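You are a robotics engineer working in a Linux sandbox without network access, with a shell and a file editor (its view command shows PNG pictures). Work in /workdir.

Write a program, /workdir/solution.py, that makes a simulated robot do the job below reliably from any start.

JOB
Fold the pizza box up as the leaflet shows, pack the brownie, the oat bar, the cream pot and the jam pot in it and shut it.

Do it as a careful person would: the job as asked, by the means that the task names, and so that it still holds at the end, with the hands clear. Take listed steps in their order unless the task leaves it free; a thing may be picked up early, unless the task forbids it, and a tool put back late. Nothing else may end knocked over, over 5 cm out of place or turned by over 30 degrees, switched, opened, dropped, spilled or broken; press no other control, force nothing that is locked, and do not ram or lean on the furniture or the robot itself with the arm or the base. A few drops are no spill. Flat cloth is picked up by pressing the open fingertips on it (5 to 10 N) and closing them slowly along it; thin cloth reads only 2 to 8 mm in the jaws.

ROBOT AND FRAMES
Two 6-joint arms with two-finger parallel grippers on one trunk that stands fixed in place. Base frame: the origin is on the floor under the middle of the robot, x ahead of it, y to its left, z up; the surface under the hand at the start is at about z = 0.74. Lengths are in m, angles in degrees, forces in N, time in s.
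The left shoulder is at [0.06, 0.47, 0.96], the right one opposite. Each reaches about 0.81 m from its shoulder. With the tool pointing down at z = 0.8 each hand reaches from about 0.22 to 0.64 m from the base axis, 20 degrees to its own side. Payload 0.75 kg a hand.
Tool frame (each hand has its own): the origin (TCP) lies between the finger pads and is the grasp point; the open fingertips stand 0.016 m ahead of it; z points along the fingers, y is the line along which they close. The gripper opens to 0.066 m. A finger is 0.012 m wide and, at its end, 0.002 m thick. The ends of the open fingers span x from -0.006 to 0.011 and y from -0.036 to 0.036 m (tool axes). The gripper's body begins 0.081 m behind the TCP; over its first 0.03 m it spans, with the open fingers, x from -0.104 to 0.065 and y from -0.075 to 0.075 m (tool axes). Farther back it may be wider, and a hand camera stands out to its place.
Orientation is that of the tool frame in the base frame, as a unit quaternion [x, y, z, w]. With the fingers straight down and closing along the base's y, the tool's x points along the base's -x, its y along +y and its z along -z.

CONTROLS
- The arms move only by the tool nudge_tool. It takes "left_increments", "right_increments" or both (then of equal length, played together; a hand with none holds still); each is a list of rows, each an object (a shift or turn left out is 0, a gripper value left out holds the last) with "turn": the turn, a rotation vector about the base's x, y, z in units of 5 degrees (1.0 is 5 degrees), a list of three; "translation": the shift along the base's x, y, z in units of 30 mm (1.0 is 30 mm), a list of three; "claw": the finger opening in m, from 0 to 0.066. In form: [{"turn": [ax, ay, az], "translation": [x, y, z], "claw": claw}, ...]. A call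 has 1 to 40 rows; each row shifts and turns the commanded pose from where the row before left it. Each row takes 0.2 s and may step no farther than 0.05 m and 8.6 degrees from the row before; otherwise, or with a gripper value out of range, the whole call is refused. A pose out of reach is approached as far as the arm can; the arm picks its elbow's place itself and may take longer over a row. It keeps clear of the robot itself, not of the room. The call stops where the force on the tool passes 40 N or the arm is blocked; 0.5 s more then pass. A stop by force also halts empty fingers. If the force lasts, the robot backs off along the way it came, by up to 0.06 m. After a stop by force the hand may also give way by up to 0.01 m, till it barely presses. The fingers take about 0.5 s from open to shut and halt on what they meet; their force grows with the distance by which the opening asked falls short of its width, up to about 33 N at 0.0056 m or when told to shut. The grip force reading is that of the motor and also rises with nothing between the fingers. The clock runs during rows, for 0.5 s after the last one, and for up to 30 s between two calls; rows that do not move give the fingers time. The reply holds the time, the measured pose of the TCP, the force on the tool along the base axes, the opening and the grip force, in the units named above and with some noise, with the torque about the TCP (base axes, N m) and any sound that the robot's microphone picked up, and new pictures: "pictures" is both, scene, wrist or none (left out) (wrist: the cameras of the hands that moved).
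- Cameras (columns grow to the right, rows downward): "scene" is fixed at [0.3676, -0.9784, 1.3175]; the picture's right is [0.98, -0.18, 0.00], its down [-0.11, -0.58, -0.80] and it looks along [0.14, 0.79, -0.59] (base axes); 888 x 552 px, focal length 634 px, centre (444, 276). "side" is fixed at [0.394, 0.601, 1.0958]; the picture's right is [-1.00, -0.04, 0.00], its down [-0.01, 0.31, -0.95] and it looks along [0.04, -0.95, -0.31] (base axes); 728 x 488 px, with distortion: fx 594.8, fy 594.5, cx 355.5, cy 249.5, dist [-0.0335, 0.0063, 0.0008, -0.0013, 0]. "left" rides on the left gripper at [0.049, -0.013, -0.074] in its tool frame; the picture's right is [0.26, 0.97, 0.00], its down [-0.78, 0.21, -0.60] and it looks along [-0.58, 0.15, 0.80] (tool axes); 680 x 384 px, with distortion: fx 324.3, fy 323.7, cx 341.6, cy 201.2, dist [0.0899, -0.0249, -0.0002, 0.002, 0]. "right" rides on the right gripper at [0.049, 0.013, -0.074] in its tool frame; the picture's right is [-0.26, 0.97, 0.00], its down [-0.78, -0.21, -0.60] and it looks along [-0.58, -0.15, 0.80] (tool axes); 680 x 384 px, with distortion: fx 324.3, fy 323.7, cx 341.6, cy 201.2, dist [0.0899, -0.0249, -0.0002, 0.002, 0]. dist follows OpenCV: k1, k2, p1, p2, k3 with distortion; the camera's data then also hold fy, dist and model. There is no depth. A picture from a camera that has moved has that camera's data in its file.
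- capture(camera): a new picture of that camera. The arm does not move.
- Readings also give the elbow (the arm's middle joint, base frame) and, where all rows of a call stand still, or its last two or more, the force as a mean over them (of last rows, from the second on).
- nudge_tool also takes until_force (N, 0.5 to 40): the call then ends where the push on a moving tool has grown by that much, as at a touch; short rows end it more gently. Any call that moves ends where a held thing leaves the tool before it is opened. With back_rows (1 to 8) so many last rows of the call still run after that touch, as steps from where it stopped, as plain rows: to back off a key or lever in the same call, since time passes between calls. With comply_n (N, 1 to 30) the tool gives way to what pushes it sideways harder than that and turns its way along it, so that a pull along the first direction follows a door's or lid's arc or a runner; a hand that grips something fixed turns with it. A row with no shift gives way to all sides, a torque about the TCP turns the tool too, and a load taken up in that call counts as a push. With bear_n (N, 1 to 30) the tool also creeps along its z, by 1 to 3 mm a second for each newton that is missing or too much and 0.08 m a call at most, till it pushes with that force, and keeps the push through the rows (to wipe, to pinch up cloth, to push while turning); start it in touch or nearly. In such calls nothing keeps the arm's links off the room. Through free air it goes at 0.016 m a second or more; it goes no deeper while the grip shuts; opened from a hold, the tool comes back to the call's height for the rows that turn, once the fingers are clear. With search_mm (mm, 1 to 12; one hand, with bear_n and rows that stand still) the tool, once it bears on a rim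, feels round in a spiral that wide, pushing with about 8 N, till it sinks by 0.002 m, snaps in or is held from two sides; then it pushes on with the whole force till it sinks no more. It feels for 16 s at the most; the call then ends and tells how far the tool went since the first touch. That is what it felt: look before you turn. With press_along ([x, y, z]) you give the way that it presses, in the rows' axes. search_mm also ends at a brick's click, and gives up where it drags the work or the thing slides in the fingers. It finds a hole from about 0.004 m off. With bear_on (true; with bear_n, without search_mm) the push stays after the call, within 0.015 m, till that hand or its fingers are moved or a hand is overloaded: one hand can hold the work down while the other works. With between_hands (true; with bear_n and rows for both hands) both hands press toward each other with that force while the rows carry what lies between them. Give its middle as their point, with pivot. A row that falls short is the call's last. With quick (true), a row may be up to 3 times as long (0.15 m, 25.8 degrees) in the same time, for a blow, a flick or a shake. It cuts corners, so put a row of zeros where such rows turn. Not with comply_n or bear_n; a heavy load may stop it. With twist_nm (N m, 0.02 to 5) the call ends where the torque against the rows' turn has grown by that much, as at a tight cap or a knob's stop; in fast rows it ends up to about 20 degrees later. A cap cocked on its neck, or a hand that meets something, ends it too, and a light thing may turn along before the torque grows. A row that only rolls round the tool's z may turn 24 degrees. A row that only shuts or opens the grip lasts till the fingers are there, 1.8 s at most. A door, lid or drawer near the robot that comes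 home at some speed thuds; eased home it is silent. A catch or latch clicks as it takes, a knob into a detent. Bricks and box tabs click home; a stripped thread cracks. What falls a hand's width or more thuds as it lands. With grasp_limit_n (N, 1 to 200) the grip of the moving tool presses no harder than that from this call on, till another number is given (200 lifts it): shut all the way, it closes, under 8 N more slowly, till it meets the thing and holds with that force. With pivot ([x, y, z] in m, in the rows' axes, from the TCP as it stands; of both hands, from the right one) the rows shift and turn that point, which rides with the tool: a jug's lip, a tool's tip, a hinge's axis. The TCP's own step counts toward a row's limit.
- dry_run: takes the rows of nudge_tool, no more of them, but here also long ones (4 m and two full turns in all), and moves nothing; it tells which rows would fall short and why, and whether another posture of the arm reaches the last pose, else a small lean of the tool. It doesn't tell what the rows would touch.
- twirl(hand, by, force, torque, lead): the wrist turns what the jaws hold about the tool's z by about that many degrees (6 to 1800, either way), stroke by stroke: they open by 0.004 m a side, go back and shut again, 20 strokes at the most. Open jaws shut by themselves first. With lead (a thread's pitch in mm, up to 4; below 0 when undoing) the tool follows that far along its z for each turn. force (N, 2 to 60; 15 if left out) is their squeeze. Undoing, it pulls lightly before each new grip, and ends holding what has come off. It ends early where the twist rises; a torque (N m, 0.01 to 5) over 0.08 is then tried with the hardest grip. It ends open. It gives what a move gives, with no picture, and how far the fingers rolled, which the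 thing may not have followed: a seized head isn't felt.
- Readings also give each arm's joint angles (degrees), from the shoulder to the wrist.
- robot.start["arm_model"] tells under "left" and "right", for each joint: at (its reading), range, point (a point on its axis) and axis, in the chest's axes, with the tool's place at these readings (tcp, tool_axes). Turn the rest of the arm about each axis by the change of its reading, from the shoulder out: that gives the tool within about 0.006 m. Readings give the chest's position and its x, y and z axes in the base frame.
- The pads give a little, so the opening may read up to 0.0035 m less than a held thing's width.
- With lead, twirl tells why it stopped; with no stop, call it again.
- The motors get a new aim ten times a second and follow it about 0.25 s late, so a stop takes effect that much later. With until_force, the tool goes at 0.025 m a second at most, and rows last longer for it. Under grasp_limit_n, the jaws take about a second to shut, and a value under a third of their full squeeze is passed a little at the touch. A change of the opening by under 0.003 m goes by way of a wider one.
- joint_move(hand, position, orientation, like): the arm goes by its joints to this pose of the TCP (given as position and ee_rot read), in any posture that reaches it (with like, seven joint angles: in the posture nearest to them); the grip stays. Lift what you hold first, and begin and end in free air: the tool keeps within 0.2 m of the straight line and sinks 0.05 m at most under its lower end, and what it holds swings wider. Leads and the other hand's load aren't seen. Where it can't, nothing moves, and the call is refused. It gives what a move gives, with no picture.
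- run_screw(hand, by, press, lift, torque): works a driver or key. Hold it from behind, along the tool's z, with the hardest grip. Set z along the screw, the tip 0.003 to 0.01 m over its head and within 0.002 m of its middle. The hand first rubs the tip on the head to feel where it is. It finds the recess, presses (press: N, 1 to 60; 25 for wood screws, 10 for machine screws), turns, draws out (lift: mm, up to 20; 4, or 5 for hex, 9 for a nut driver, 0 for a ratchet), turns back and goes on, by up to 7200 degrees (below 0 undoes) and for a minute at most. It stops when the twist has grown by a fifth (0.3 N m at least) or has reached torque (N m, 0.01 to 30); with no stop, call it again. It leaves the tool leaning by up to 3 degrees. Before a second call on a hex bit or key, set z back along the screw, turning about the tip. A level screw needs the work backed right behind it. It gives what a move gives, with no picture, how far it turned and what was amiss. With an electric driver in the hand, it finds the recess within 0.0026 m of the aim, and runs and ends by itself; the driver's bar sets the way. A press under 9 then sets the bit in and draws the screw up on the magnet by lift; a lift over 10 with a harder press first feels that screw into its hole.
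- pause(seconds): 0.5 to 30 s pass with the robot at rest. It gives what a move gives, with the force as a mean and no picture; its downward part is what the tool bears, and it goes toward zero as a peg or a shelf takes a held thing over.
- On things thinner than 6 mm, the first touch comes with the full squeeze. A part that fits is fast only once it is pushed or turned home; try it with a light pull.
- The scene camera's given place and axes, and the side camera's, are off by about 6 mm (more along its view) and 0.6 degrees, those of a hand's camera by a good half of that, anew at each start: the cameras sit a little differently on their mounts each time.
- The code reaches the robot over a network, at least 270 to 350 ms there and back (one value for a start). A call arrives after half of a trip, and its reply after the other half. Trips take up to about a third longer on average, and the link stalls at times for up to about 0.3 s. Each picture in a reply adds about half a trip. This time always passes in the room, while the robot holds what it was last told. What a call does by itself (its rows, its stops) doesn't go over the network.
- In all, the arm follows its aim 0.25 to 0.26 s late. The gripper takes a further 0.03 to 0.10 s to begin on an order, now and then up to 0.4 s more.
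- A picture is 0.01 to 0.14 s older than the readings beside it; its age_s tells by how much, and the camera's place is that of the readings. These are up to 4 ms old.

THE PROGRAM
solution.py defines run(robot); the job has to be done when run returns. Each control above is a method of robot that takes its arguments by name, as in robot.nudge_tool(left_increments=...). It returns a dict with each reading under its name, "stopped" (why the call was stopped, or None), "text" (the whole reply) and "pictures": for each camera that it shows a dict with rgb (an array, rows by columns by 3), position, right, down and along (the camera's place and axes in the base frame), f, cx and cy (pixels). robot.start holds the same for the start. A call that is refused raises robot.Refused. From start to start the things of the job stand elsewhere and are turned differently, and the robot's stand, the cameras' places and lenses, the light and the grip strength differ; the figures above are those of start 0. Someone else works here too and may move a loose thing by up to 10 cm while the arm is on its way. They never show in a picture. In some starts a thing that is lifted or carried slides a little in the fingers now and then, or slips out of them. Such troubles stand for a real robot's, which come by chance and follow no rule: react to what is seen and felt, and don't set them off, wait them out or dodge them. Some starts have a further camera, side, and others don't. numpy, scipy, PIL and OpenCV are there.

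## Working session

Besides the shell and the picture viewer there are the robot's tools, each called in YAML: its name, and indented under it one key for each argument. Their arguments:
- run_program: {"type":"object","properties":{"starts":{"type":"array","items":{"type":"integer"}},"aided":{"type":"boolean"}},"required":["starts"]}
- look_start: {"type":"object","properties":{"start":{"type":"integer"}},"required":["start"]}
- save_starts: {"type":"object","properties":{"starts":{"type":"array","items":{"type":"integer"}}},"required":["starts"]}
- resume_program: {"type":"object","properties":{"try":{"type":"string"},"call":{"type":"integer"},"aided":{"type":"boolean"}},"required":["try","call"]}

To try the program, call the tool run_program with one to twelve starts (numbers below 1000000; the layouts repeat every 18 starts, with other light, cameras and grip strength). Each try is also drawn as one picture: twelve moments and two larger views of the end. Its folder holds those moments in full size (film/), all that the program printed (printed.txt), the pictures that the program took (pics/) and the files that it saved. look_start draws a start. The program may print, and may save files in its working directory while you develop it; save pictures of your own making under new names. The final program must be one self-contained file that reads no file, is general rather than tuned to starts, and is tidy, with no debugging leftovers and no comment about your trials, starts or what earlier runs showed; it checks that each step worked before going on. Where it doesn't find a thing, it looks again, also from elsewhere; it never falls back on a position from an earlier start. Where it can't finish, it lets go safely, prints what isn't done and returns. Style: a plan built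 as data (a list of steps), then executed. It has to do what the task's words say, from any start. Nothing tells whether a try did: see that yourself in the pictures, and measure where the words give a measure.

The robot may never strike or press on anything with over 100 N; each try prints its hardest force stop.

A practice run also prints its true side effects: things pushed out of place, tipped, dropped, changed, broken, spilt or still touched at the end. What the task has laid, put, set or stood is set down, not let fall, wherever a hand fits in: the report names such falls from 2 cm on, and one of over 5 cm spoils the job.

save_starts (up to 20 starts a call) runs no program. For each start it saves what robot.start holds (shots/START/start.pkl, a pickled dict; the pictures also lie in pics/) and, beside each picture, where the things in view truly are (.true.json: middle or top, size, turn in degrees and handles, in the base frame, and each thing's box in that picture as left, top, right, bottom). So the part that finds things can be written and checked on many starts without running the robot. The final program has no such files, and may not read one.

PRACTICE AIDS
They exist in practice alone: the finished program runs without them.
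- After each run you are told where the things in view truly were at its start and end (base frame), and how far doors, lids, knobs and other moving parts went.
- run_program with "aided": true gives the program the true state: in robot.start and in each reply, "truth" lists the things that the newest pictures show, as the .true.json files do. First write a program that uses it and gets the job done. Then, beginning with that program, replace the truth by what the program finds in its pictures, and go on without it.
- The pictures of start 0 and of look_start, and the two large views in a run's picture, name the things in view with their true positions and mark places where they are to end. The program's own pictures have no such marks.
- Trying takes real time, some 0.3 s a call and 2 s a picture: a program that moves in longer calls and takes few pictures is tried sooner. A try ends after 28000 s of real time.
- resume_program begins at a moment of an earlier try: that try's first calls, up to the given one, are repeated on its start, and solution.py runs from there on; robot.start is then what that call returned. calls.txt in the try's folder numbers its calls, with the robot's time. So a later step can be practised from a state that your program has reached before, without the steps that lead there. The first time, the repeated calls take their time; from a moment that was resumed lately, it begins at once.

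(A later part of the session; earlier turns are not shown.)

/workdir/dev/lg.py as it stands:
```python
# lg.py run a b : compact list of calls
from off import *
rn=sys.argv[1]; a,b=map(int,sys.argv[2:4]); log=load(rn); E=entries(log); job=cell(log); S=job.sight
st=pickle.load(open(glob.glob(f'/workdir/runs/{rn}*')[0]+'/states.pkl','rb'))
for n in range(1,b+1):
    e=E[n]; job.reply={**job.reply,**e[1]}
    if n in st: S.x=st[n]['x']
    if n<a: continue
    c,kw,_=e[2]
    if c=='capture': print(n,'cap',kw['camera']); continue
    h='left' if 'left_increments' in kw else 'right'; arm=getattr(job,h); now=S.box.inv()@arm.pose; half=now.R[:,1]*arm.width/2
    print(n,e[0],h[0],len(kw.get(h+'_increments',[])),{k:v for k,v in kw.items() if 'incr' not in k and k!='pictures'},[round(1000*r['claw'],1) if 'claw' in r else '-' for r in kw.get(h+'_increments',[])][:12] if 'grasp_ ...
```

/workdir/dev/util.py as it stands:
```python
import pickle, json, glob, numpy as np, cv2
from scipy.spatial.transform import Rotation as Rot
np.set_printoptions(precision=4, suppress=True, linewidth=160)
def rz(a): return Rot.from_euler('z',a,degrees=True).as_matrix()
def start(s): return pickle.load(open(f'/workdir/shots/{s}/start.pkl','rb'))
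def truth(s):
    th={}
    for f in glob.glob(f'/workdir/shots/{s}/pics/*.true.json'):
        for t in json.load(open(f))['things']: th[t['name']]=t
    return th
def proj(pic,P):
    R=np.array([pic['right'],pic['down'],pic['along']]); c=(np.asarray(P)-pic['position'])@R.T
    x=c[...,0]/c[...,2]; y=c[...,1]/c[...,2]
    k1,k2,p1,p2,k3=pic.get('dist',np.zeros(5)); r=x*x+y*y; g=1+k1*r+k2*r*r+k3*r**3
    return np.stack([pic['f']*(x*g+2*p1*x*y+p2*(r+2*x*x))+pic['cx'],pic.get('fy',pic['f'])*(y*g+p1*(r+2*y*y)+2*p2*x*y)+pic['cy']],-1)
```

View /workdir/dev/a.png

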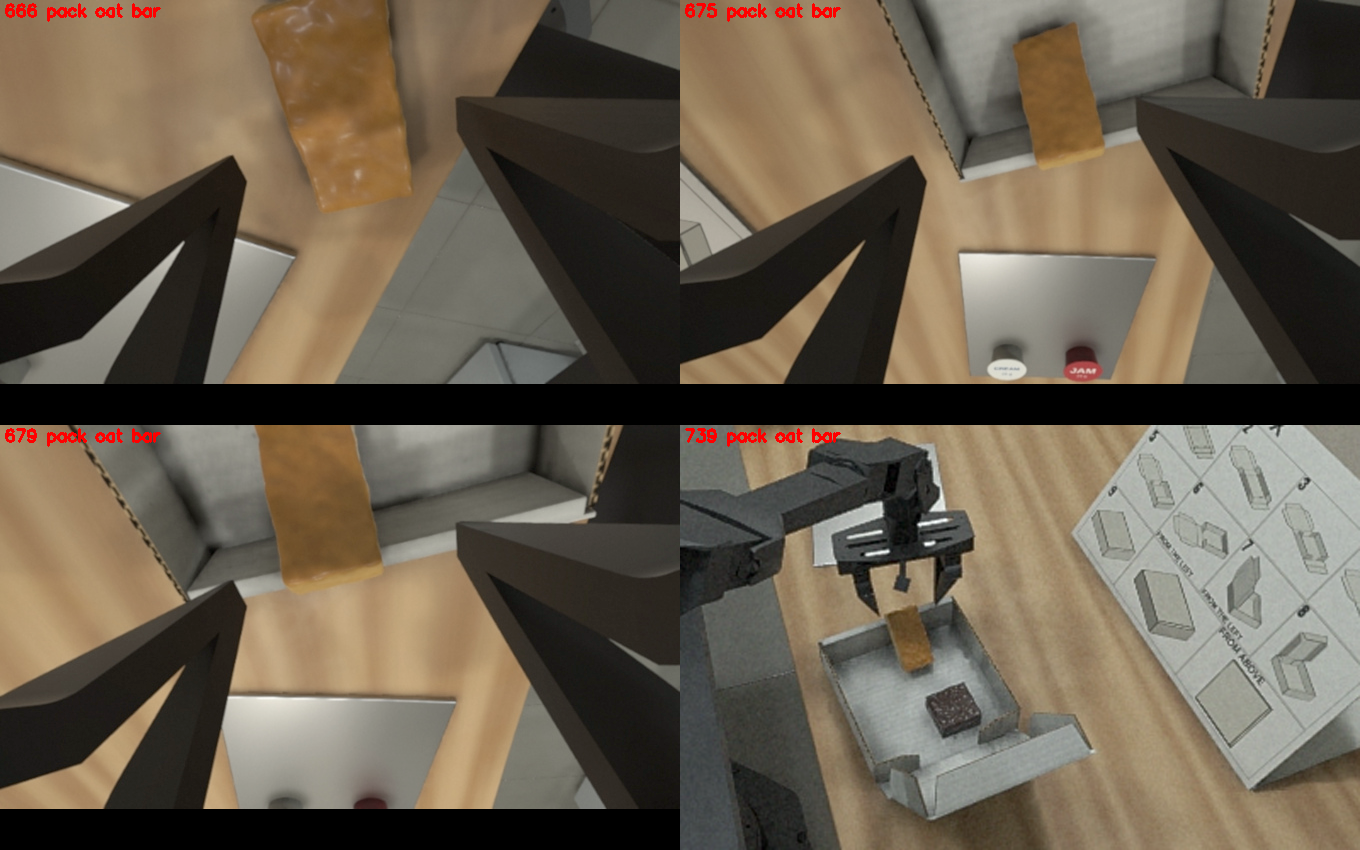

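```bash
cd /workdir/dev; cut -c1-190 ../runs/099_start81/dev.log | head -70; cat src/m1_card.py
```

```text
MARK 11 surve t=28
edge 212 MODE 1
  see 34 make_  LS=29/28 box=[ 336. -198.  211.] e=[ 1.3 -0.3] t=69
  SHORT 42 make_ ["row 5 (row 5: the arm can't take that pose from this posture; short by 0.004 m and 2.0 degrees)"]
  see 48 make_  LS=81/81 LBE=-9/-0 box=[ 334. -200.  211.] e=[ 1.8 -0.1] t=106
  see 55 make_  LS=81/81 LBE=-7/-0 box=[ 399. -273.  175.] e=[1.9 0.4] t=123
MARK 55 make_ t=123
  see 58 fold RS  LBE=-7/-0 box=[ 399. -274.  175.] e=[ 1.5 -0.5] t=129
  see 78 fold RS  RS=31/32 LBE=-8/-0 box=[ 399. -273.  175.] e=[ 1.7 -0.5] t=164
89 fold RS r in[-24.5   5. ] out[-12.1  16.5] F=[-1. -1.  6.] slid=2 q4=19,83 w=16.9 g=2 stopped in row 1 (right hand): the held thing left the tool; the commanded pose   
  see 92 fold RS  RS=78/83 RFE=-7/-2 RBE=-9/-2 LBE=-8/-0 box=[ 424. -275.  173.] e=[ 5.1 -1.4] t=200
  see 105 fold RS  RS=80/92 RFE=-7/-31 RBE=-9/-31 LBE=-8/-0 box=[ 421. -275.  173.] e=[ 2. -1.] t=233
  see 119 fold RS  RS=79/94 RFE=-7/-38 RBE=-9/-38 LBE=-8/-0 box=[ 421. -275.  173.] e=[ 1.2 -0.9] t=266
  see 133 fold RS  RS=79/94 RFE=-9/-38 RBE=-9/-38 LBE=-8/-0 box=[ 421. -275.  173.] e=[ 1.1 -0.6] t=300
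  see 147 fold RS  RS=79/94 RFE=-7/-38 RBE=-9/-38 LBE=-8/-0 box=[ 420. -275.  174.] e=[ 1.8 -1.2] t=334
157 fold RS r in[-46.2   4.6] out[-19.   20.9] F=[-1.  0. 10.] slid=2 q4=15,75 w=31.7 g=0 stopped in row 5 (right hand): the force on the tool passed its limit at 40 N (t  
  see 160 fold RS  RS=75/94 RFE=-8/-38 RBE=-10/-38 LBE=-9/-0 box=[ 433. -275.  173.] e=[ 1.1 -1.2] t=367
  see 162 fold RS  RS=75/94 RFE=-8/-38 RBE=-10/-38 LBE=-10/-0 box=[ 433. -275.  173.] e=[ 1.2 -1.2] t=367
  see 170 fold RS  RS=77/79 RFE=-8/-26 RBE=-10/-29 LBE=-10/-0 box=[ 399. -279.  175.] e=[ 1.4 -1.6] t=385
  see 184 fold RS  RS=79/94 RFE=-10/-38 RBE=-9/-39 LBE=-11/-0 box=[ 400. -279.  175.] e=[ 1.6 -1.8] t=418
MARK 184 fold RS t=418
MARK 184 set_s t=418
  see 187 fold LS  RS=79/94 RFE=-10/-38 RBE=-9/-39 LBE=-10/-0 box=[ 400. -278.  175.] e=[ 2.2 -0.9] t=423
  see 200 fold LS  RS=79/94 RFE=-10/-38 RBE=-10/-39 LS=87/87 box=[ 400. -278.  174.] e=[1.8 0.4] t=453
MARK 200 fold LS t=453
  see 203 fold_ RFE  RS=79/94 RFE=-10/-38 RBE=-10/-38 box=[ 400. -278.  174.] e=[ 2. -0.] t=458
  see 215 fold_ RFE  RS=78/92 RFE=6/40 RBE=-11/-38 box=[ 402. -282.  176.] e=[ 1.8 -1.8] t=480
  see 218 fold_ RFE  RS=79/92 RFE=6/40 RBE=-11/-38 box=[ 403. -281.  176.] e=[ 2.6 -1.4] t=486
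  see 229 fold_ RFE  RS=80/92 RFE=5/44 RBE=-11/-38 box=[ 403. -282.  177.] e=[ 2.4 -1.2] t=507
  see 232 fold_ RFE  RS=81/92 RFE=5/44 RBE=-12/-38 box=[ 404. -282.  177.] e=[ 2.9 -0.8] t=512
  see 244 fold_ RFE  RS=83/92 RFE=3/45 RBE=-12/-38 box=[ 404. -284.  178.] e=[ 1.9 -1.4] t=534
  see 246 fold_ RFE  RS=83/92 RFE=-2/45 RBE=-12/-38 box=[ 404. -285.  178.] e=[ 1.8 -1.9] t=534
  see 249 fold_ RFE  RS=83/92 RFE=-1/45 RBE=-12/-38 box=[ 404. -284.  178.] e=[ 1.7 -1.4] t=542
  see 260 fold_ RFE  RS=79/91 RFE=6/46 RBE=-12/-38 box=[ 404. -285.  177.] e=[ 2.3 -2.1] t=561
  see 263 fold_ RFE  RS=79/91 RFE=6/46 RBE=-13/-38 box=[ 405. -285.  177.] e=[ 2.8 -1.9] t=567
  see 275 fold_ RFE  RS=82/92 RFE=-1/46 RBE=-13/-38 box=[ 406. -288.  179.] e=[ 2.4 -1.7] t=589
  see 277 fold_ RFE  RS=82/92 RFE=3/46 RBE=-14/-38 box=[ 407. -288.  179.] e=[ 2.6 -1.8] t=589
TROUBLE 277 fold_ RFE the right front ear does not stay in
END LBE=-11 LFE=-11 LS=87 RBE=-38 RFE=46 RS=92 box=[ 404. -286.  742.] 179.0 tilt=0
CARD = 3.0


class Panel:
    """A convex piece of the blank, as it lies flat, with the crease that joins it to its parent."""

    def __init__(self, parent, crease, out, outline):
        self.parent, self.out = parent, vec(*out, 0)
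        self.crease, self.axis = vec(*crease, CARD / 2), np.cross(self.out, Z)
        self.outline = np.array(outline, float)
        along = np.roll(self.outline, -1, 0) - self.outline
        normals = unit(along[:, ::-1] * [1, -1])
        self.normals = normals * np.sign((self.outline[0] - self.outline.mean(0)) @ normals[0])
        self.planes = np.vstack([Z, -Z, np.c_[self.normals, np.zeros(len(normals))]])
        self.limits = np.r_[CARD, 0, (self.normals * self.outline).sum(1)]

    def covers(self, points):
        return (points[:, :2] @ self.normals.T <= self.limits[2:]).all(1)


def strip(y0, half0, y1, half1, x=0):
    return [(x - half0, y0), (x + half0, y0), (x + half1, y1), (x - half1, y1)]


def blank():
    panels = {
        'floor': Panel(None, (0, 0), (0, 1), strip(-91.5, 86.5, 91.5, 86.5)),
        'front wall': Panel('floor', (0, -91.5), (0, -1), strip(-91.5, 88, -134.6, 88)),
        'wall top': Panel('front wall', (0, -134.6), (0, -1), strip(-134.6, 83.5, -141.6, 83.5)),
        'inner wall': Panel('wall top', (0, -141.6), (0, -1), strip(-141.6, 83.5, -182.3, 81.2)),
        'back wall': Panel('floor', (0, 91.5), (0, 1), strip(91.5, 87, 135.2, 87)),
        'lid': Panel('back wall', (0, 135.2), (0, 1), strip(135.2, 82.7, 308, 82.7)),
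        'lid flap': Panel('lid', (0, 308.6), (0, 1), strip(308, 77.3, 342, 66))}
    for side, s in (('right', 1), ('left', -1)):
        for name, parent, crease, out, outline in [
                ('side', 'floor', (86.5, 0), (1, 0), [(86.5, -88), (129.8, -88), (129.8, 88), (86.5, 88)]),
                ('front ear', side + ' side', (0, -88), (0, -1), [(90, -88), (90, -143.8), (118, -143.8), (128, -123), (128, -88)]),
                ('back ear', side + ' side', (0, 88), (0, 1), [(90, 88), (90, 138.2), (118, 138.2), (128, 118), (128, 88)]),
                ('lid wing', 'lid', (81.5, 0), (1, 0), [(82.7, 139.5), (94.5, 144.4), (106.8, 159), (117.3, 178.6), (117.3, 287), (82.7, 301.2)]),
                ('tab', 'inner wall', (0, -182), (0, -1), strip(-182.3, 16.5, -185.2, 15, 48))]:
            panels[f'{side} {name}'] = Panel(parent, np.multiply(crease, [s, 1]), np.multiply(out, [s, 1]), np.multiply(outline, [s, 1]))
    return panels


PANELS = blank()
NAMES = list(PANELS)
SLOTS = [Panel(None, (0, 0), (0, 1), strip(-86.8, 18, -82.4, 18, x)) for x in (-47.8, 47.8)]


def folded(angles):
    """Each panel's pose in the box frame."""
    poses = {'floor': Pose()}
    for name, panel in list(PANELS.items())[1:]:
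        poses[name] = poses[panel.parent] @ swing(panel.crease, panel.axis, angles[name])
    return poses


def hangs_on(name, ancestor):
    return name is not None and (name == ancestor or hangs_on(PANELS[name].parent, ancestor))


def rim_points(panel, spacing):
    points, normals = [], []
    for a, b, normal in zip(panel.outline, np.roll(panel.outline, -1, 0), panel.normals):
        length = np.linalg.norm(b - a)
        if length > 8:
            for share in np.linspace(2.5 / length, 1 - 2.5 / length, max(2, round(length / spacing))):
                points.append([*(a + share * (b - a)), CARD])
                normals.append([*normal, 0])
    return np.reshape(points, (-1, 3)), np.reshape(normals, (-1, 3))


def joined(points, normals):
    """Whether the blank goes on beyond these points of a panel's rim."""
    return np.any([panel.covers(points + 0.5 * normals) for panel in PANELS.values()], 0)


def card_edges():
    """Points on the cut edges of both faces and on the creases' outside, in the flat blank: panel, place and direction."""
    parts = []
    for name, panel in [*PANELS.items(), *(('floor', slot) for slot in SLOTS)]:
        points, normals = rim_points(panel, 5)
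        slot = panel in SLOTS
        for face, keep in ((points, slot | ~joined(points, normals)), (points - CARD * Z, np.full(len(points), not slot))):
            parts.append((np.full(keep.sum(), NAMES.index(name)), face[keep], np.cross(Z, normals[keep])))
    return [np.concatenate(column) for column in zip(*parts)]


EDGE_PANEL, EDGE_POINT, EDGE_ALONG = card_edges()
WHITE = {name: np.r_[True, True, joined((panel.outline + np.roll(panel.outline, -1, 0)) / 2, panel.normals)] for name, panel in PANELS.items()}
OWNERS = np.array([[hangs_on(name, ancestor) for ancestor in NAMES] for name in NAMES])


def cast(poses, origin, rays):
    """For rays in the box frame: how bright a face they first meet (1 white, less in shade, 0 none), and how far away."""
    depth, white = np.full(len(rays), np.inf), np.zeros(len(rays))
    for name, panel in PANELS.items():
        start, ways = poses[name].inv()(origin), rays @ poses[name].R
        rate = ways @ panel.planes.T + 1e-12
        reach = (panel.limits - panel.planes @ start) / rate
        entries = np.where(rate < 0, reach, -np.inf)
        enter = entries.max(1)
        hit = (enter > 0) & (enter < np.where(rate > 0, reach, np.inf).min(1)) & (enter < depth)
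        faces = WHITE[name] * np.where(panel.planes @ poses[name].R[2] > 0.5, 1, 0.3)
        face = np.r_[1, faces[1:]][entries[hit].argmax(1)]
        if name == 'floor':
            face *= ~np.any([slot.covers(start + enter[hit, None] * ways[hit]) for slot in SLOTS], 0)
        depth[hit], white[hit] = enter[hit], face
    return white, depth
```

```bash
cd /workdir/dev; cat src/m2_sight.py
```

```text
class Picture:
    """A camera's picture, with the lens and the place that the robot reports for it."""

    def __init__(self, camera, data, joints=None, opening=OPEN):
        self.camera, self.rgb, self.joints, self.opening = camera, np.asarray(data['rgb']), joints, opening
        self.focal = vec(data['f'], data.get('fy', data['f']))
        self.centre = vec(data['cx'], data['cy'])
        self.dist = np.array(data.get('dist', np.zeros(5)), float)
        axes = Rotation.from_matrix(np.array([data['right'], data['down'], data['along']]).T).as_matrix()
        self.reported = Pose(1000 * np.array(data['position']), axes)
        self.size = vec(*self.rgb.shape[1::-1])
        light, red, yellow = cv2.split(against_wood(self.rgb))
        self.wood = ramp(cv2.GaussianBlur(red + yellow, (0, 0), 1), -0.22, -0.08) * ramp(light, -1.1, -0.7)
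        self.blue = cv2.GaussianBlur(self.rgb[:, :, 2].astype(np.float32), (0, 0), 0.7)
        self.bright = np.percentile(self.blue, 97)
        self.glow = cv2.dilate(np.max(self.rgb, 2), np.ones((7, 7)))
        self.clear = np.ones(self.blue.shape, np.uint8)
        self.gaps = None

    def project(self, points):
        """Pixels of points given in the camera's axes."""
        xy = np.clip(points[..., :2] / np.maximum(points[..., 2:], 1), -1.5, 1.5)
        k1, k2, p1, p2, k3 = self.dist
        r = (xy * xy).sum(-1, keepdims=True)
        skew = 2 * xy * (xy @ [p2, p1])[..., None] + r * [p2, p1]
        return (xy * (1 + r * (k1 + r * (k2 + r * k3))) + skew) * self.focal + self.centre

    def rays(self, pixels):
        xy = (pixels - self.centre) / self.focal
        for _ in range(5):
            rays = np.concatenate([xy, np.ones_like(xy[..., :1])], -1)
            xy = xy + (pixels - self.project(rays * 10)) / self.focal
        return unit(np.concatenate([xy, np.ones_like(xy[..., :1])], -1))

    def at(self, pixels):
        """The rows and columns of these pixels."""
        u, v = np.moveaxis(np.clip(pixels + 0.5, 0, self.size - 1).astype(int), -1, 0)
        return v, u

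    def shows(self, pixels):
        return ((pixels > 5) & (pixels < self.size - 6)).all(-1) & (self.clear[self.at(pixels)] > 0)

    def lit(self, pixels):
        """Whether there is anything bright near these pixels."""
        return self.glow[self.at(pixels)] > 0.3 * self.bright

    def gap(self, pixels, normals, most):
        """How far each pixel is from a white-to-dark edge that faces the way of its normal, as a share of most;
        more where its white side lies on bare wood."""
        if self.gaps is None:
            level = np.log(self.blue * (1 - 0.3 * self.wood) + 0.08 * self.bright)
            gx, gy = (cv2.Sobel(level, cv2.CV_32F, *d) / 8 for d in ((1, 0), (0, 1)))
            ridge = cv2.Canny((gx * 2000).astype(np.int16), (gy * 2000).astype(np.int16), 130, 200, L2gradient=True) > 0
            ridge &= (cv2.dilate(self.blue, np.ones((5, 5))) > 0.42 * self.bright) & (self.clear > 0)
            facing = np.degrees(np.arctan2(-gy, -gx))
            self.gaps = np.array([cv2.distanceTransform(np.uint8(~(ridge & (np.abs(wrap(facing - 22.5 * k)) < 28))), cv2.DIST_L2, 3) for k in range(16)])
        k = np.round(np.degrees(np.arctan2(normals[..., 1], normals[..., 0])) / 22.5).astype(int) % 16
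        bare = 0.7 * self.wood[self.at(pixels - 0.7 * most * normals)]
        return np.where(self.shows(pixels), np.minimum(self.gaps[(k, *self.at(pixels))] / most, 1) + bare, 0.7)

    def edges(self, pixels, normals, reach, level=None):
        """The offset along each normal to a white-to-dark edge; whether there is one; whether the spot is lit."""
        steps = np.arange(-reach - 2, reach + 2.1, 0.5)
        line = pixels[:, None] + steps[None, :, None] * normals[:, None]
        value = map_coordinates(self.blue if level is None else level, [line[..., 1], line[..., 0]], order=1, mode='nearest')
        before, after = value[:, :-8], value[:, 8:]
        slope = value[:, 3:-5] - value[:, 5:-3]
        good = (np.minimum(after, value[:, 6:-2]) < 0.72 * before) & (before > 0.35 * self.bright)
        k = (slope * good * (1 - 0.3 * np.abs(steps[4:-4]) / reach)).argmax(1)
        rows = np.arange(len(k))
        found = good[rows, k] & (k > 0) & (k < slope.shape[1] - 1)
        k = np.clip(k, 1, slope.shape[1] - 2)
        a, b, c = (slope[rows, k + i] for i in (-1, 0, 1))
        offset = steps[k + 4] + 0.5 * np.clip(0.5 * (a - c) / np.minimum(a - 2 * b + c, -1e-6), -1, 1)
        return offset, found, value.max(1) > 0.35 * self.bright


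def against_wood(rgb):
    """How much lighter, redder and yellower than the table each pixel is, in logarithms."""
    red, green, blue = np.moveaxis(np.log(cv2.GaussianBlur(np.float32(rgb), (0, 0), 0.6) + 4), -1, 0)
    shades = np.dstack([red, red - green, green - blue])
    wood = (np.abs(shades - [4.9, 0.3, 0.39]) < [0.7, 0.12, 0.13]).all(-1)
    return shades - np.float32(np.median(shades[wood], 0) if wood.sum() > 500 else [4.9, 0.3, 0.39])


def sample(weights, count):
    """So many entries, evenly spread by their weights."""
    return np.searchsorted(np.cumsum(weights), (np.arange(count) + 0.5) / count * weights.sum())


def finger_edges():
    """Points on the outline of the open fingertips as a hand's camera sees them, in the fingertips' frame."""
    points, dark, along = [], [], []
    for s in (1, -1):
        high, low = vec(4.8, 32.7 * s, 0), vec(-4.8, 32.7 * s, 0)
        for a, b, inward in [(high, low, -Z), (low, low + vec(-4, s, -12), X), (high + vec(0.3, 1.2 * s, 0), high + vec(2.4, 7.5 * s, -12), -X)]:
            for share in np.linspace(0.2, 0.8, 6):
                points.append(a + share * (b - a))
                along.append(unit(b - a))
                dark.append(inward)
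    return np.array(points), np.array(along), np.array(dark)


FINGER_POINT, FINGER_ALONG, FINGER_DARK = finger_edges()
FINGER_HULL = np.array([(6.8, 31, 2), (-6.5, 31, 2), (6.8, 36, 2), (18, 35, -62), (-28, 35, -62), (14, 74, -62), (-28, 74, -62)])


class Sight:
    """What the pictures tell, as one Kalman filter: the box's place and fold angles, and the errors of the
    arms' readings and of the cameras' mounts. Each picture's card edges are matched with a model of the blank."""

    def __init__(self, chains):
        self.chains, self.index, spread = chains, {}, []
        parts = [('box', [150, 150, 2, 30]), ('folds', [0.01] * len(NAMES)), ('scene', [8] * 3 + [0.7] * 3), ('shake', [0.3] * 3 + [0.08] * 3)]
        for hand in chains:
            parts += [(hand, [3, 3, 5, 0.3, 0.3, 0.3]), (hand + ' foot', [4, 4, 4]),
                      (hand + ' joints', [0.8, 1, 1, 2, 2, 3.5]), (hand + ' sag', [0.001, 0.05, 0.05, 0.3, 0.3, 0.001])]
        for name, sigmas in parts:
            self.index[name] = np.arange(len(spread), len(spread) + len(sigmas))
            spread += sigmas
        self.x, self.P = np.zeros(len(spread)), np.diag(np.square(spread))
        self.x[self.index['box']] = 430, -220, 740, 180
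        for hand in chains:
            self.x[self.index[hand + ' sag']] = 0, 0.08, 0, -0.25, -0.35, 0

    def __getitem__(self, name):
        return self.x[self.index[name]]

    def fold_index(self, name):
        return self.index['folds'][NAMES.index(name)]

    @property
    def box(self):
        return Pose(self['box'][:3], turn(Z, self['box'][3]))

    @property
    def angles(self):
        return dict(zip(NAMES, self['folds']))

    def bend(self, hand, q):
        """How far the true joint angles lie from their readings."""
        return self[hand + ' joints'] + self[hand + ' sag'] * self.chains[hand].weight(q)

    def hand(self, hand, q):
        """Where the fingertips truly are at these joint readings."""
        return self.chains[hand].forward(q + self.bend(hand, q))[0] + self[hand + ' foot']

    def doubt(self, shift=0.0, spin=0.0, folds=None):
        """Allow for the box having moved, and for creases having changed by about so much: {panel: (angle, spread)}."""
        i = self.index['box']
        self.P[i, i] += np.square([shift, shift, 0, spin])
        for name, (angle, spread) in (folds or {}).items():
            i = self.fold_index(name)
            self.P[i, :] = self.P[:, i] = 0
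            self.x[i], self.P[i, i] = angle, spread ** 2

    def mount(self, picture):
        """A hand camera's pose in the fingertips' frame."""
        given = self.chains[picture.camera].forward(picture.joints)[0].inv() @ picture.reported
        return given @ Pose(self[picture.camera][:3], turn(self[picture.camera][3:], 1))

    def eye(self, picture):
        if picture.joints is None:
            pose = picture.reported @ Pose(self['scene'][:3], turn(self['scene'][3:], 1))
        else:
            pose = self.hand(picture.camera, picture.joints) @ self.mount(picture)
        return pose @ Pose(self['shake'][:3], turn(self['shake'][3:], 1))

    def mask_fingers(self, picture):
        if picture.joints is not None:
            for s in (1, -1):
                pixels = picture.project(self.mount(picture).inv()((FINGER_HULL + (picture.opening - OPEN) / 2 * Y) * [1, s, 1]))
                cv2.fillConvexPoly(picture.clear, cv2.convexHull(pixels.astype(np.int32)), 0)

    def outline(self, picture, among=None):
        """The model's white-to-dark edges in a picture: their numbers, places in the box frame, pixels, normals and brightness."""
        poses, eye = folded(self.angles), self.box.inv() @ self.eye(picture)
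        n = np.arange(len(EDGE_PANEL)) if among is None else np.flatnonzero(among[EDGE_PANEL])
        R, p = (np.array([getattr(poses[name], part) for name in NAMES])[EDGE_PANEL[n]] for part in 'Rp')
        points = np.einsum('nij,nj->ni', R, EDGE_POINT[n]) + p
        local = eye.inv()(points)
        pixels = picture.project(local)
        run = picture.project(eye.inv()(points + np.einsum('nij,nj->ni', R, EDGE_ALONG[n]))) - pixels
        keep = picture.shows(pixels) & (local[:, 2] > 20) & (np.linalg.norm(run, axis=1) > 0.25 * picture.focal[0] / local[:, 2])
        n, points, pixels, normals = n[keep], points[keep], pixels[keep], unit(run[keep])[:, ::-1] * [1, -1]
        probes = pixels[:, None] + vec(-1.7, -0.5, 0.5, 1.7)[:, None] * normals[:, None]
        bright, depth = (a.reshape(-1, 4) for a in cast(poses, eye.p, picture.rays(probes.reshape(-1, 2)) @ eye.R.T))
        white = bright > 0
        own = np.abs(depth[:, 1:3].min(1) - np.linalg.norm(points - eye.p, axis=1)) < 5
        keep = own & (white[:, 0] == white[:, 1]) & (white[:, 1] != white[:, 2]) & (white[:, 2] == white[:, 3])
        return n[keep], points[keep], pixels[keep], (normals * np.where(white[:, :1], 1, -1))[keep], bright[keep].max(1)

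    def slopes(self, picture, n, points):
        """How the pixels of these model points move with each entry of the state."""
        box, eye, poses = self.box, self.eye(picture), folded(self.angles)
        world, degree = box(points), np.radians(1)
        moves = np.zeros((len(points), len(self.x), 3))
        i = self.index['box']
        moves[:, i[:3]] = np.eye(3)
        moves[:, i[3]] = degree * np.cross(Z, world - box.p)
        for k, name in enumerate(NAMES[1:], 1):
            hinge = box @ poses[name]
            moves[:, self.fold_index(name)] = degree * OWNERS[EDGE_PANEL[n], k, None] * np.cross(hinge.R @ PANELS[name].axis, world - hinge(PANELS[name].crease))
        if picture.joints is not None:
            hand = picture.camera
            _, axes, joints = self.chains[hand].forward(picture.joints + self.bend(hand, picture.joints))
            moves[:, self.index[hand + ' foot']] = -np.eye(3)
            moves[:, self.index[hand + ' joints']] = -degree * np.cross(axes, world[:, None] - joints)
            moves[:, self.index[hand + ' sag']] = moves[:, self.index[hand + ' joints']] * self.chains[hand].weight(picture.joints)[:, None]
        return self.lens_slopes(picture, eye.inv()(world), moves @ eye.R, (picture.camera, 'shake'))

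    def lens_slopes(self, picture, local, moves, mounts):
        for name in mounts:
            moves[:, self.index[name][:3]] = -np.eye(3)
            moves[:, self.index[name][3:]] = -np.radians(1) * np.cross(np.eye(3), local[:, None])
        lens = np.stack([picture.project(local + 0.5 * d) - picture.project(local - 0.5 * d) for d in np.eye(3)], 1)
        return moves @ lens

    def correct(self, prior, slopes, offsets, weights):
        """One step of the iterated update; returns the covariance that goes with it."""
        info = np.linalg.inv(self.P) + slopes.T @ (weights[:, None] * slopes)
        self.x = prior + np.linalg.solve(info, slopes.T @ (weights * (offsets + slopes @ (self.x - prior))))
        return np.linalg.inv(info)

    def see_fingers(self, picture):
        """Place a hand's camera on its hand by where it shows the open fingertips."""
        prior, level = self.x.copy(), cv2.GaussianBlur(np.float32(picture.rgb.max(2)), (0, 0), 0.7)
        for reach in (20, 12, 6, 3, 2):
            back = self.mount(picture).inv()
            pixels = picture.project(back(FINGER_POINT))
            normals = unit(picture.project(back(FINGER_POINT + FINGER_ALONG)) - pixels)[:, ::-1] * [1, -1]
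            normals *= np.sign(((picture.project(back(FINGER_POINT + FINGER_DARK)) - pixels) * normals).sum(1))[:, None]
            offsets, found, _ = picture.edges(pixels, normals, reach, level)
            slopes = self.lens_slopes(picture, back(FINGER_POINT), np.zeros((len(pixels), len(self.x), 3)), (picture.camera,))
            after = self.correct(prior, np.einsum('ndk,nk->nd', slopes, normals), offsets, 0.3 * found / (1 + (3 * offsets / reach) ** 2))
        if found.mean() < 0.75 or np.median(np.abs(offsets)) > 0.8:
            self.x = prior
            return False
        self.P = after
        return True

    def search(self, pictures, prior, among):
        """Move the state to where the model's edges lie best on the pictures', within what is in doubt."""
        root, views = np.linalg.cholesky(self.P), []
        for picture in pictures:
            self.mask_fingers(picture)
            n, points, pixels, normals, bright = self.outline(picture, among)
            if len(n) >= 12:
                some = sample(bright, min(len(n), 160))
                views.append((picture, pixels[some], normals[some], np.einsum('ndk,de->nke', self.slopes(picture, n[some], points[some]), root)))
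        if not views:
            return
        slopes = np.concatenate([view[3] for view in views])
        _, strength, modes = np.linalg.svd(slopes.reshape(-1, len(root)) / np.sqrt(len(slopes)), full_matrices=False)
        modes, strength = modes[strength > 1], strength[strength > 1]
        if not len(modes):
            return
        here, random = modes @ np.linalg.solve(root, self.x - prior), np.random.default_rng(len(slopes))
        best = np.zeros((1, len(modes)))
        for spread in np.geomspace(1.3 * strength[0], 1, 7):
            trials = best[random.integers(len(best), size=900)] + random.normal(size=(900, len(modes))) * np.minimum(1, spread / strength)
            trials = np.vstack([best, trials])
            gaps = [picture.gap(pixels + np.einsum('nke,te->tnk', rates @ modes.T, trials), normals, 3 + 0.6 * spread) for picture, pixels, normals, rates in views]
            best = trials[np.argsort(np.hstack(gaps).mean(1) + 0.004 * ((trials + here) ** 2).sum(1))[:20]]
        self.x = self.x + root @ modes.T @ best[0]

    def update(self, picture, among=None, least=0.5, others=()):
        """Take in a picture, with the help of others of the same moment. False, with nothing changed, if the model does not fit it."""
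        i = self.index['shake']
        self.P[i, :] = self.P[:, i] = 0
        self.x[i], self.P[i, i] = 0, np.square([0.3] * 3 + [0.08] * 3)
        prior, self.shown = self.x.copy(), 0
        self.search([picture, *others], prior, among)
        for reach in (8, 5, 3, 2.5, 2.5):
            n, points, pixels, normals, bright = self.outline(picture, among)
            if len(n) < 12:
                self.x = prior
                return False
            offsets, found, lit = picture.edges(pixels, normals, reach)
            slopes = np.einsum('ndk,nk->nd', self.slopes(picture, n, points), normals)
            after = self.correct(prior, slopes, offsets, 0.2 * found / (1 + (3 * offsets / reach) ** 2))
        near = found & (np.abs(offsets) < 1.5)
        self.shown = bright @ lit
        bare = bright @ picture.wood[picture.at(pixels - 3 * normals)]
        self.match = bright @ near / max(self.shown, 1), near.sum(), bare / max(self.shown, 1)
        if bright @ near < max(12, least * self.shown) or bare > 0.12 * self.shown + 3:
            self.x = prior
            return False
        self.P = after
        return True

    def find_box(self, picture, span, spin, among=None):
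        """Look for the box, folded as it is, anywhere within span and spin of where it was thought to be."""
        self.mask_fingers(picture)
        _, points, pixels, normals, bright = self.outline(picture, among)
        if len(points) < 12:
            return False
        some = sample(bright, 100)
        back, origin, places = self.eye(picture).inv(), self['box'], []
        shifts = np.mgrid[-span:span + 1:10, -span:span + 1:10, 0:1].reshape(3, -1).T + origin[:3]
        for change in np.arange(-spin, spin + 1, 3):
            trial = picture.project(back(shifts[:, None] + points[some] @ turn(Z, origin[3] + change).T))
            cost = picture.gap(trial, normals[some] @ turn(Z, change)[:2, :2], 12).mean(1)
            places.append((cost.min(), *shifts[cost.argmin()], origin[3] + change))
        x, P, i = self.x, self.P, self.index['box'][[0, 1, 3]]
        for _, *place in sorted(places)[:4]:
            self.x, self.P = x.copy(), P.copy()
            self.x[self.index['box']] = place
            self.P[i, :] = self.P[:, i] = 0
            self.P[i, i] = np.square([12, 12, 3])
            if self.update(picture, among):
                return True
        self.x, self.P = x, P
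        return False

    def scan(self, pictures, name, low, high, among):
        """Try a crease at all angles in a range; keep the one that the pictures bear out best."""
        i, angles, scores = self.fold_index(name), np.arange(low, high + 1, 2.0), []
        for self.x[i] in angles:
            score = 0
            for picture in pictures:
                n, _, pixels, normals, _ = self.outline(picture, among)
                near = picture.joints is not None
                lit = picture.lit(pixels)
                score += (1 if near else 0.5) * (lit * (0.6 - picture.gap(pixels, normals, 7 if near else 3))).sum()
            scores.append(score)
        self.doubt(folds={name: (angles[np.argmax(scores)], 2.5)})
        self.scores = angles, np.array(scores)
        return max(scores)

    @staticmethod
    def moved(ranges):
        """For each panel, which of these creases move it."""
        return OWNERS[:, [name in ranges for name in NAMES]]

    def observe(self, pictures, ranges, shift):
        """Take in pictures after the box may have slid by about shift, and creases may have moved within ranges.
        False if the first shows enough of the box's place and does not fit, or if the box has gone much farther."""
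        names, moved = [name for name in NAMES if name in ranges], self.moved(ranges)
        self.doubt(shift, shift / 4, {name: (np.clip(self.angles[name], *ranges[name]), 0.01) for name in names})
        before = self.x.copy(), self.P.copy()
        found = [(self.update(picture, ~moved.any(1), 0.38 if names else 0.45, pictures[k + 1:]), self.shown > 60) for k, picture in enumerate(pictures)]
        gone = np.linalg.norm((self.x - before[0])[self.index['box'][:2]])
        if not any(fits for fits, _ in found) or found[0] == (False, True) or gone > 3 * shift + 4:
            self.x, self.P = before
            return False
        for k, name in enumerate(names):
            self.scan(pictures, name, *ranges[name], moved[:, k] & ~moved[:, k + 1:].any(1))
        return not names or any([self.update(picture, least=0.45) for picture in pictures])
```

```bash
cd /workdir/dev; cat bench2.py; cat t41.py; cat off.py; cat p_none.py; python3 lg.py 099_start81 79 105
```

```text
# bench2.py patchfile every run...  : redo logged looks from a shifted prior
from off import *
from multiprocessing import Pool
import off; exec(open(sys.argv[1]).read(),vars(off)); EVERY=int(sys.argv[2])
SH={'right side':'RS','left side':'LS','right front ear':'RFE','left front ear':'LFE','right back ear':'RBE','left back ear':'LBE','front wall':'FW','wall top':'WT','inner wall':'IW','back wall':'BW','right lid wing':'RW','left lid wing':'LW','lid flap':'LF'}
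LONG={v:k for k,v in SH.items()}
def one(rn):
    log=load(rn); E=entries(log); job=cell(log); S=job.sight; res=[]
    st=pickle.load(open(glob.glob(f'/workdir/runs/{rn}*')[0]+'/states.pkl','rb'))
    ns=[n for n in sorted(st) if n>12 and E[n][2][0]=='capture' and 'pizza box' in st[n]['th'] and 'pack' not in E[n][0][:0]]
    es={n:st[n]['x'][:2]-1000*np.array(st[n]['th']['pizza box']['centre'][:2]) for n in ns}; med=np.median(list(es.values()),0)
    for j,n in enumerate(ns):
        th={k[10:]:v['now'] for k,v in st[n]['th'].items() if 'now' in v}; S.x,S.P=st[n]['x'].copy(),st[n]['P'].copy()
        tagn=E[n][0]
        if j%EVERY and not tagn.startswith('set_s'): continue
        two=E[n-1][2][0]=='capture' and E[n-1][2][1]['camera']!=E[n][2][1]['camera']
        if not two and S.angles['back wall']<15 or any(abs(S.angles[k]-th.get(k,S.angles[k]))>14 for k in NAMES): continue
        if np.linalg.norm(es[n]-med)>6: S.x[:2]-=es[n]-med
        ps=[pic(job,E[m],state=False) for m in ((n-1,n) if two else (n,))]
        if any(p.camera=='left' or p.joints is not None and p.opening<50 for p in ps): continue
        ref=S.x.copy(); rnd=np.random.default_rng(n); S.x[[0,1,3]]+=rnd.normal(size=3)*[9,9,2]
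        ranges={}
        if tagn.startswith('fold'): k=LONG[tagn.split()[1]]; ranges={k:(max(-2,S.angles[k]-40),S.angles[k]+16)} if S.angles[k]>12 else {}
        if tagn.startswith('set_s'): k='right side'; ranges={k:S.angles[k]+vec(-8,8)} if S.angles[k]>60 else {}
        ok=S.observe(ps,ranges,12); d=(S.x-ref)[[0,1,3]]
        res.append((rn[-7:],n,tagn,ok,d,{SH[k]:(round(S.angles[k]),th.get(k)) for k in ranges},S.match[0]))
    return res
if __name__=='__main__':
    t=time.time()
    with Pool(2) as P: R=sum(P.map(one,sys.argv[3:],1),[])
    G=[r for r in R if r[3]]; errs=[abs(a-b) for r in G for a,b in r[5].values() if b is not None]
    for r in R:
        if not r[3] or np.abs(r[4]).max()>4 or any(b is not None and abs(a-b)>7 for a,b in r[5].values()): print(*r[:6])
    print(len(R),'rejected',len(R)-len(G),'wrong place',sum(np.abs(r[4]).max()>4 for r in G),'median shift %.2f'%np.median([np.linalg.norm(r[4][:2]) for r in G]),'angle err %.2f'%np.mean(errs),'>7:',sum(e>7 for e in errs),'match %.2f'%np.mean([r[6] for r in G]),'t=%.0f'%(time.time()-t))
from off import *
rn='098_start42'; n=419
log=load(rn); job=cell(log); E=entries(log); S=job.sight
ims=[]
u0=Sight.update
def up(self,p,among=None,least=.5,others=()):
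    b=self['box'].copy(); r=u0(self,p,among,least,others); print(' ',p.camera,r,np.round(self.match,2),round(self.shown),b,self['box']); return r
Sight.update=up
for n in (416,419,422):
    ps=[pic(job,E[n-1]),pic(job,E[n],state=False)]
    pic(job,E[n-1])
    print(n,S['box'], tr(E[n-1])['pizza box']['centre'], np.sqrt(np.diag(S.P))[:4], S['folds'])
    if n==419: ims+=[draw(S,p) for p in ps]
    print(S.observe(ps,{},2))
    print(S.find_box(ps[0],130,36,None))
    if n==419:
        S.x[1]+=20; ims+=[draw(S,p) for p in ps]
show(ims)
import sys,pickle,glob,time
exec(''.join(open(f).read() for f in sorted(glob.glob('/workdir/dev/src/m*.py'))+['/workdir/dev/x.py']))
np.set_printoptions(precision=1,suppress=True,linewidth=200)
def load(rn):
    return pickle.load(open(sorted(glob.glob(f'/workdir/runs/{rn}*'))[0]+'/log.pkl','rb'))
def cell(log):
    class R: start={**pickle.load(open('/workdir/shots/0/start.pkl','rb')),**log[-1][1]}
    job=Job(R); job.log=log; return job
def pic(job,e,cam=None,state=True):
    for k in job.log[:-1]:
        if k[3]<=e[3]: job.reply={**job.reply,**k[1]}
    cam=cam or list(e[1]['pictures'])[0]
    if state and e[2][2]: job.sight.x,job.sight.P=(a.copy() for a in e[2][2])
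    d=e[1]['pictures'][cam]; d={**d,'rgb':d['rgb'] if d['rgb'].ndim==3 else cv2.imdecode(d['rgb'],1)}
    return Picture(cam,d) if cam=='scene' else Picture(cam,d,getattr(job,cam).q,getattr(job,cam).width)
def tr(e): return {t['name'].replace('pizza box ',''):t for t in e[1].get('truth',[])}

def draw(S,p,among=None,scale=1.5):
    S.mask_fingers(p); n,_,px,nm,_=S.outline(p,among); im=cv2.resize(np.ascontiguousarray((255*(p.rgb[:,:,::-1]/255.)**.8).astype(np.uint8)),None,fx=scale,fy=scale)
    if len(n):
        off,found,lit=p.edges(px,nm,2.5)
        for q,o,f,l in zip(px,off,found,lit): cv2.circle(im,tuple(((q+.5)*scale).astype(int)),1,(0,255,0) if f and abs(o)<1.5 else (0,0,255) if l else (255,0,0),-1)
    return im
def show(ims,cols=2):
    h=max(i.shape[0] for i in ims); w=max(i.shape[1] for i in ims); ims=[np.pad(i,((0,h-i.shape[0]),(0,w-i.shape[1]),(0,0))) for i in ims]
    while len(ims)%cols: ims.append(ims[0]*0)
    cv2.imwrite('/workdir/dev/a.png',np.vstack([np.hstack(ims[r:r+cols]) for r in range(0,len(ims),cols)]))
def entries(log): return {e[3]:e for e in log}

79 fold RS r 7 {}  [62.   0.4 18.8] [128.    0.2  17.6] w=66.0 g=0 [-3. -1.  4.]  
80 fold RS r 2 {}  [63.   1.   9.6] [129.    1.2   8.7] w=66.0 g=0 [4. 3. 3.]  
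81 fold RS r 2 {}  [62.9 -1.1  9.2] [128.9  -0.5   8.7] w=66.0 g=0 [4. 4. 2.]  
82 fold RS r 2 {}  [60.   0.6  4.2] [126.    0.2   3.4] w=66.0 g=0 [3. 3. 3.]  
83 fold RS r 3 {}  [60.   0.7  3.1] [126.    0.3   2.3] w=66.0 g=0 [-1.  0. 25.]  
84 fold RS r 3 {'grasp_limit_n': 10} [48.9, '-', '-'] [60.4  0.7  3.5] [118.1   0.3  13. ] w=58.5 g=9 [ 9.  3. 22.]  
85 fold RS r 4 {'grasp_limit_n': 7} ['-', '-', '-', '-'] [60.5  0.2  4. ] [106.5  -0.1  23.3] w=49.9 g=3 [ 8.  4. 23.]  
86 fold RS r 5 {'grasp_limit_n': 4} ['-', '-', 45.5, '-', 41.3] [60.2  0.1  4.7] [90.  -0.2 29.1] w=38.5 g=0 [ 9.  4. 26.]  
87 fold RS r 10 {'grasp_limit_n': 7} ['-', 37.6, 33.7, 29.7, 25.6, 21.9, 15.8, '-', '-', '-'] [61.3  0.3  4.7] [73.6  0.1 15.9] w=16.6 g=4 [14.  6. 31.]  
88 fold RS r 0 {'seconds': 8}  [62.4  0.1  5.9] [71.8 -0.1 14.4] w=12.7 g=13 [ 5.  1. 30.]  
89 fold RS r 13 {'grasp_limit_n': 5} ['-', '-', '-', '-', 22.8, 27.8, 32.8, 37.9, 42.9, 48.0, 53.0, 58.0] [62.  -0.1  5. ] [74.4 -0.3 16.5] w=16.9 g=2 [-1. -1.  6.] stopped in row 1 (right hand): the held thing left the tool; the comma 
90 fold RS r 11 {'grasp_limit_n': 200} [63.1, '-', '-', '-', 66.0, 66.0, 66.0, 66.0, 66.0, 66.0, 66.0] [60.3  0.1 84. ] [126.3   0.7  84.3] w=66.0 g=0 [-6. -4. -1.]  
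91 cap scene
92 cap right
93 fold RS r 9 {}  [41.7  1.3 18.8] [107.7   1.1  17.7] w=66.0 g=0 [-2. -3.  3.]  
94 fold RS r 2 {}  [40.7  0.3  8.6] [106.7   0.3   7.8] w=66.0 g=0 [5. 4. 4.]  
95 fold RS r 2 {}  [40.2 -0.6  3.5] [106.2  -0.4   3.2] w=66.0 g=0 [4. 4. 3.]  
96 fold RS r 3 {}  [38.9 -1.   3.3] [104.7  -1.    2.8] w=65.8 g=0 [-1.  0. 23.]  
97 fold RS r 3 {'grasp_limit_n': 10} [41.6, '-', '-'] [39.5 -1.2  3.6] [88.8 -0.9 11.5] w=49.9 g=8 [ 7.  3. 21.]  
98 fold RS r 4 {'grasp_limit_n': 7} [38.3, '-', '-', '-'] [39.6 -1.3  4.1] [76.4 -1.2 19.2] w=39.8 g=2 [ 6.  2. 22.]  
99 fold RS r 2 {'grasp_limit_n': 4} ['-', 34.1] [39.3 -1.4  4.4] [71.3 -1.4 22.4] w=36.7 g=3 [ 8.  4. 24.]  
100 fold RS r 9 {'grasp_limit_n': 7} ['-', 30.0, '-', 25.3, '-', 20.5, '-', '-', '-'] [39.  -1.4  4.3] [65.9 -1.3 20.1] w=31.2 g=6 [16.  7. 31.]  
101 fold RS r 0 {'seconds': 8}  [38.8 -1.3  4.5] [60.1 -1.4 16.9] w=24.7 g=6 [ 9.  3. 26.]  
102 fold RS r 11 {'grasp_limit_n': 5} ['-', '-', '-', 29.9, 35.0, 40.2, 45.3, 50.5, 55.7, 60.8, 66.0] [39.  -1.5  4.2] [94.3 -2.1 36.4] w=64.0 g=0 [-9. -4. 18.]  
103 fold RS r 9 {'grasp_limit_n': 200} [66.0, 66.0, 66.0, 66.0, 66.0, 66.0, 66.0, 66.0, 66.0] [59.3 -1.4 81.9] [125.3  -1.5  83. ] w=66.0 g=0 [-6. -4. -2.]  
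104 cap scene
105 cap right
```

```bash
cd /workdir/dev; python3 v.py 099_81 2 680 91:s:250,150,700,420 92:r 104:s:250,150,700,420 105:r
```

```text
(no output)
```

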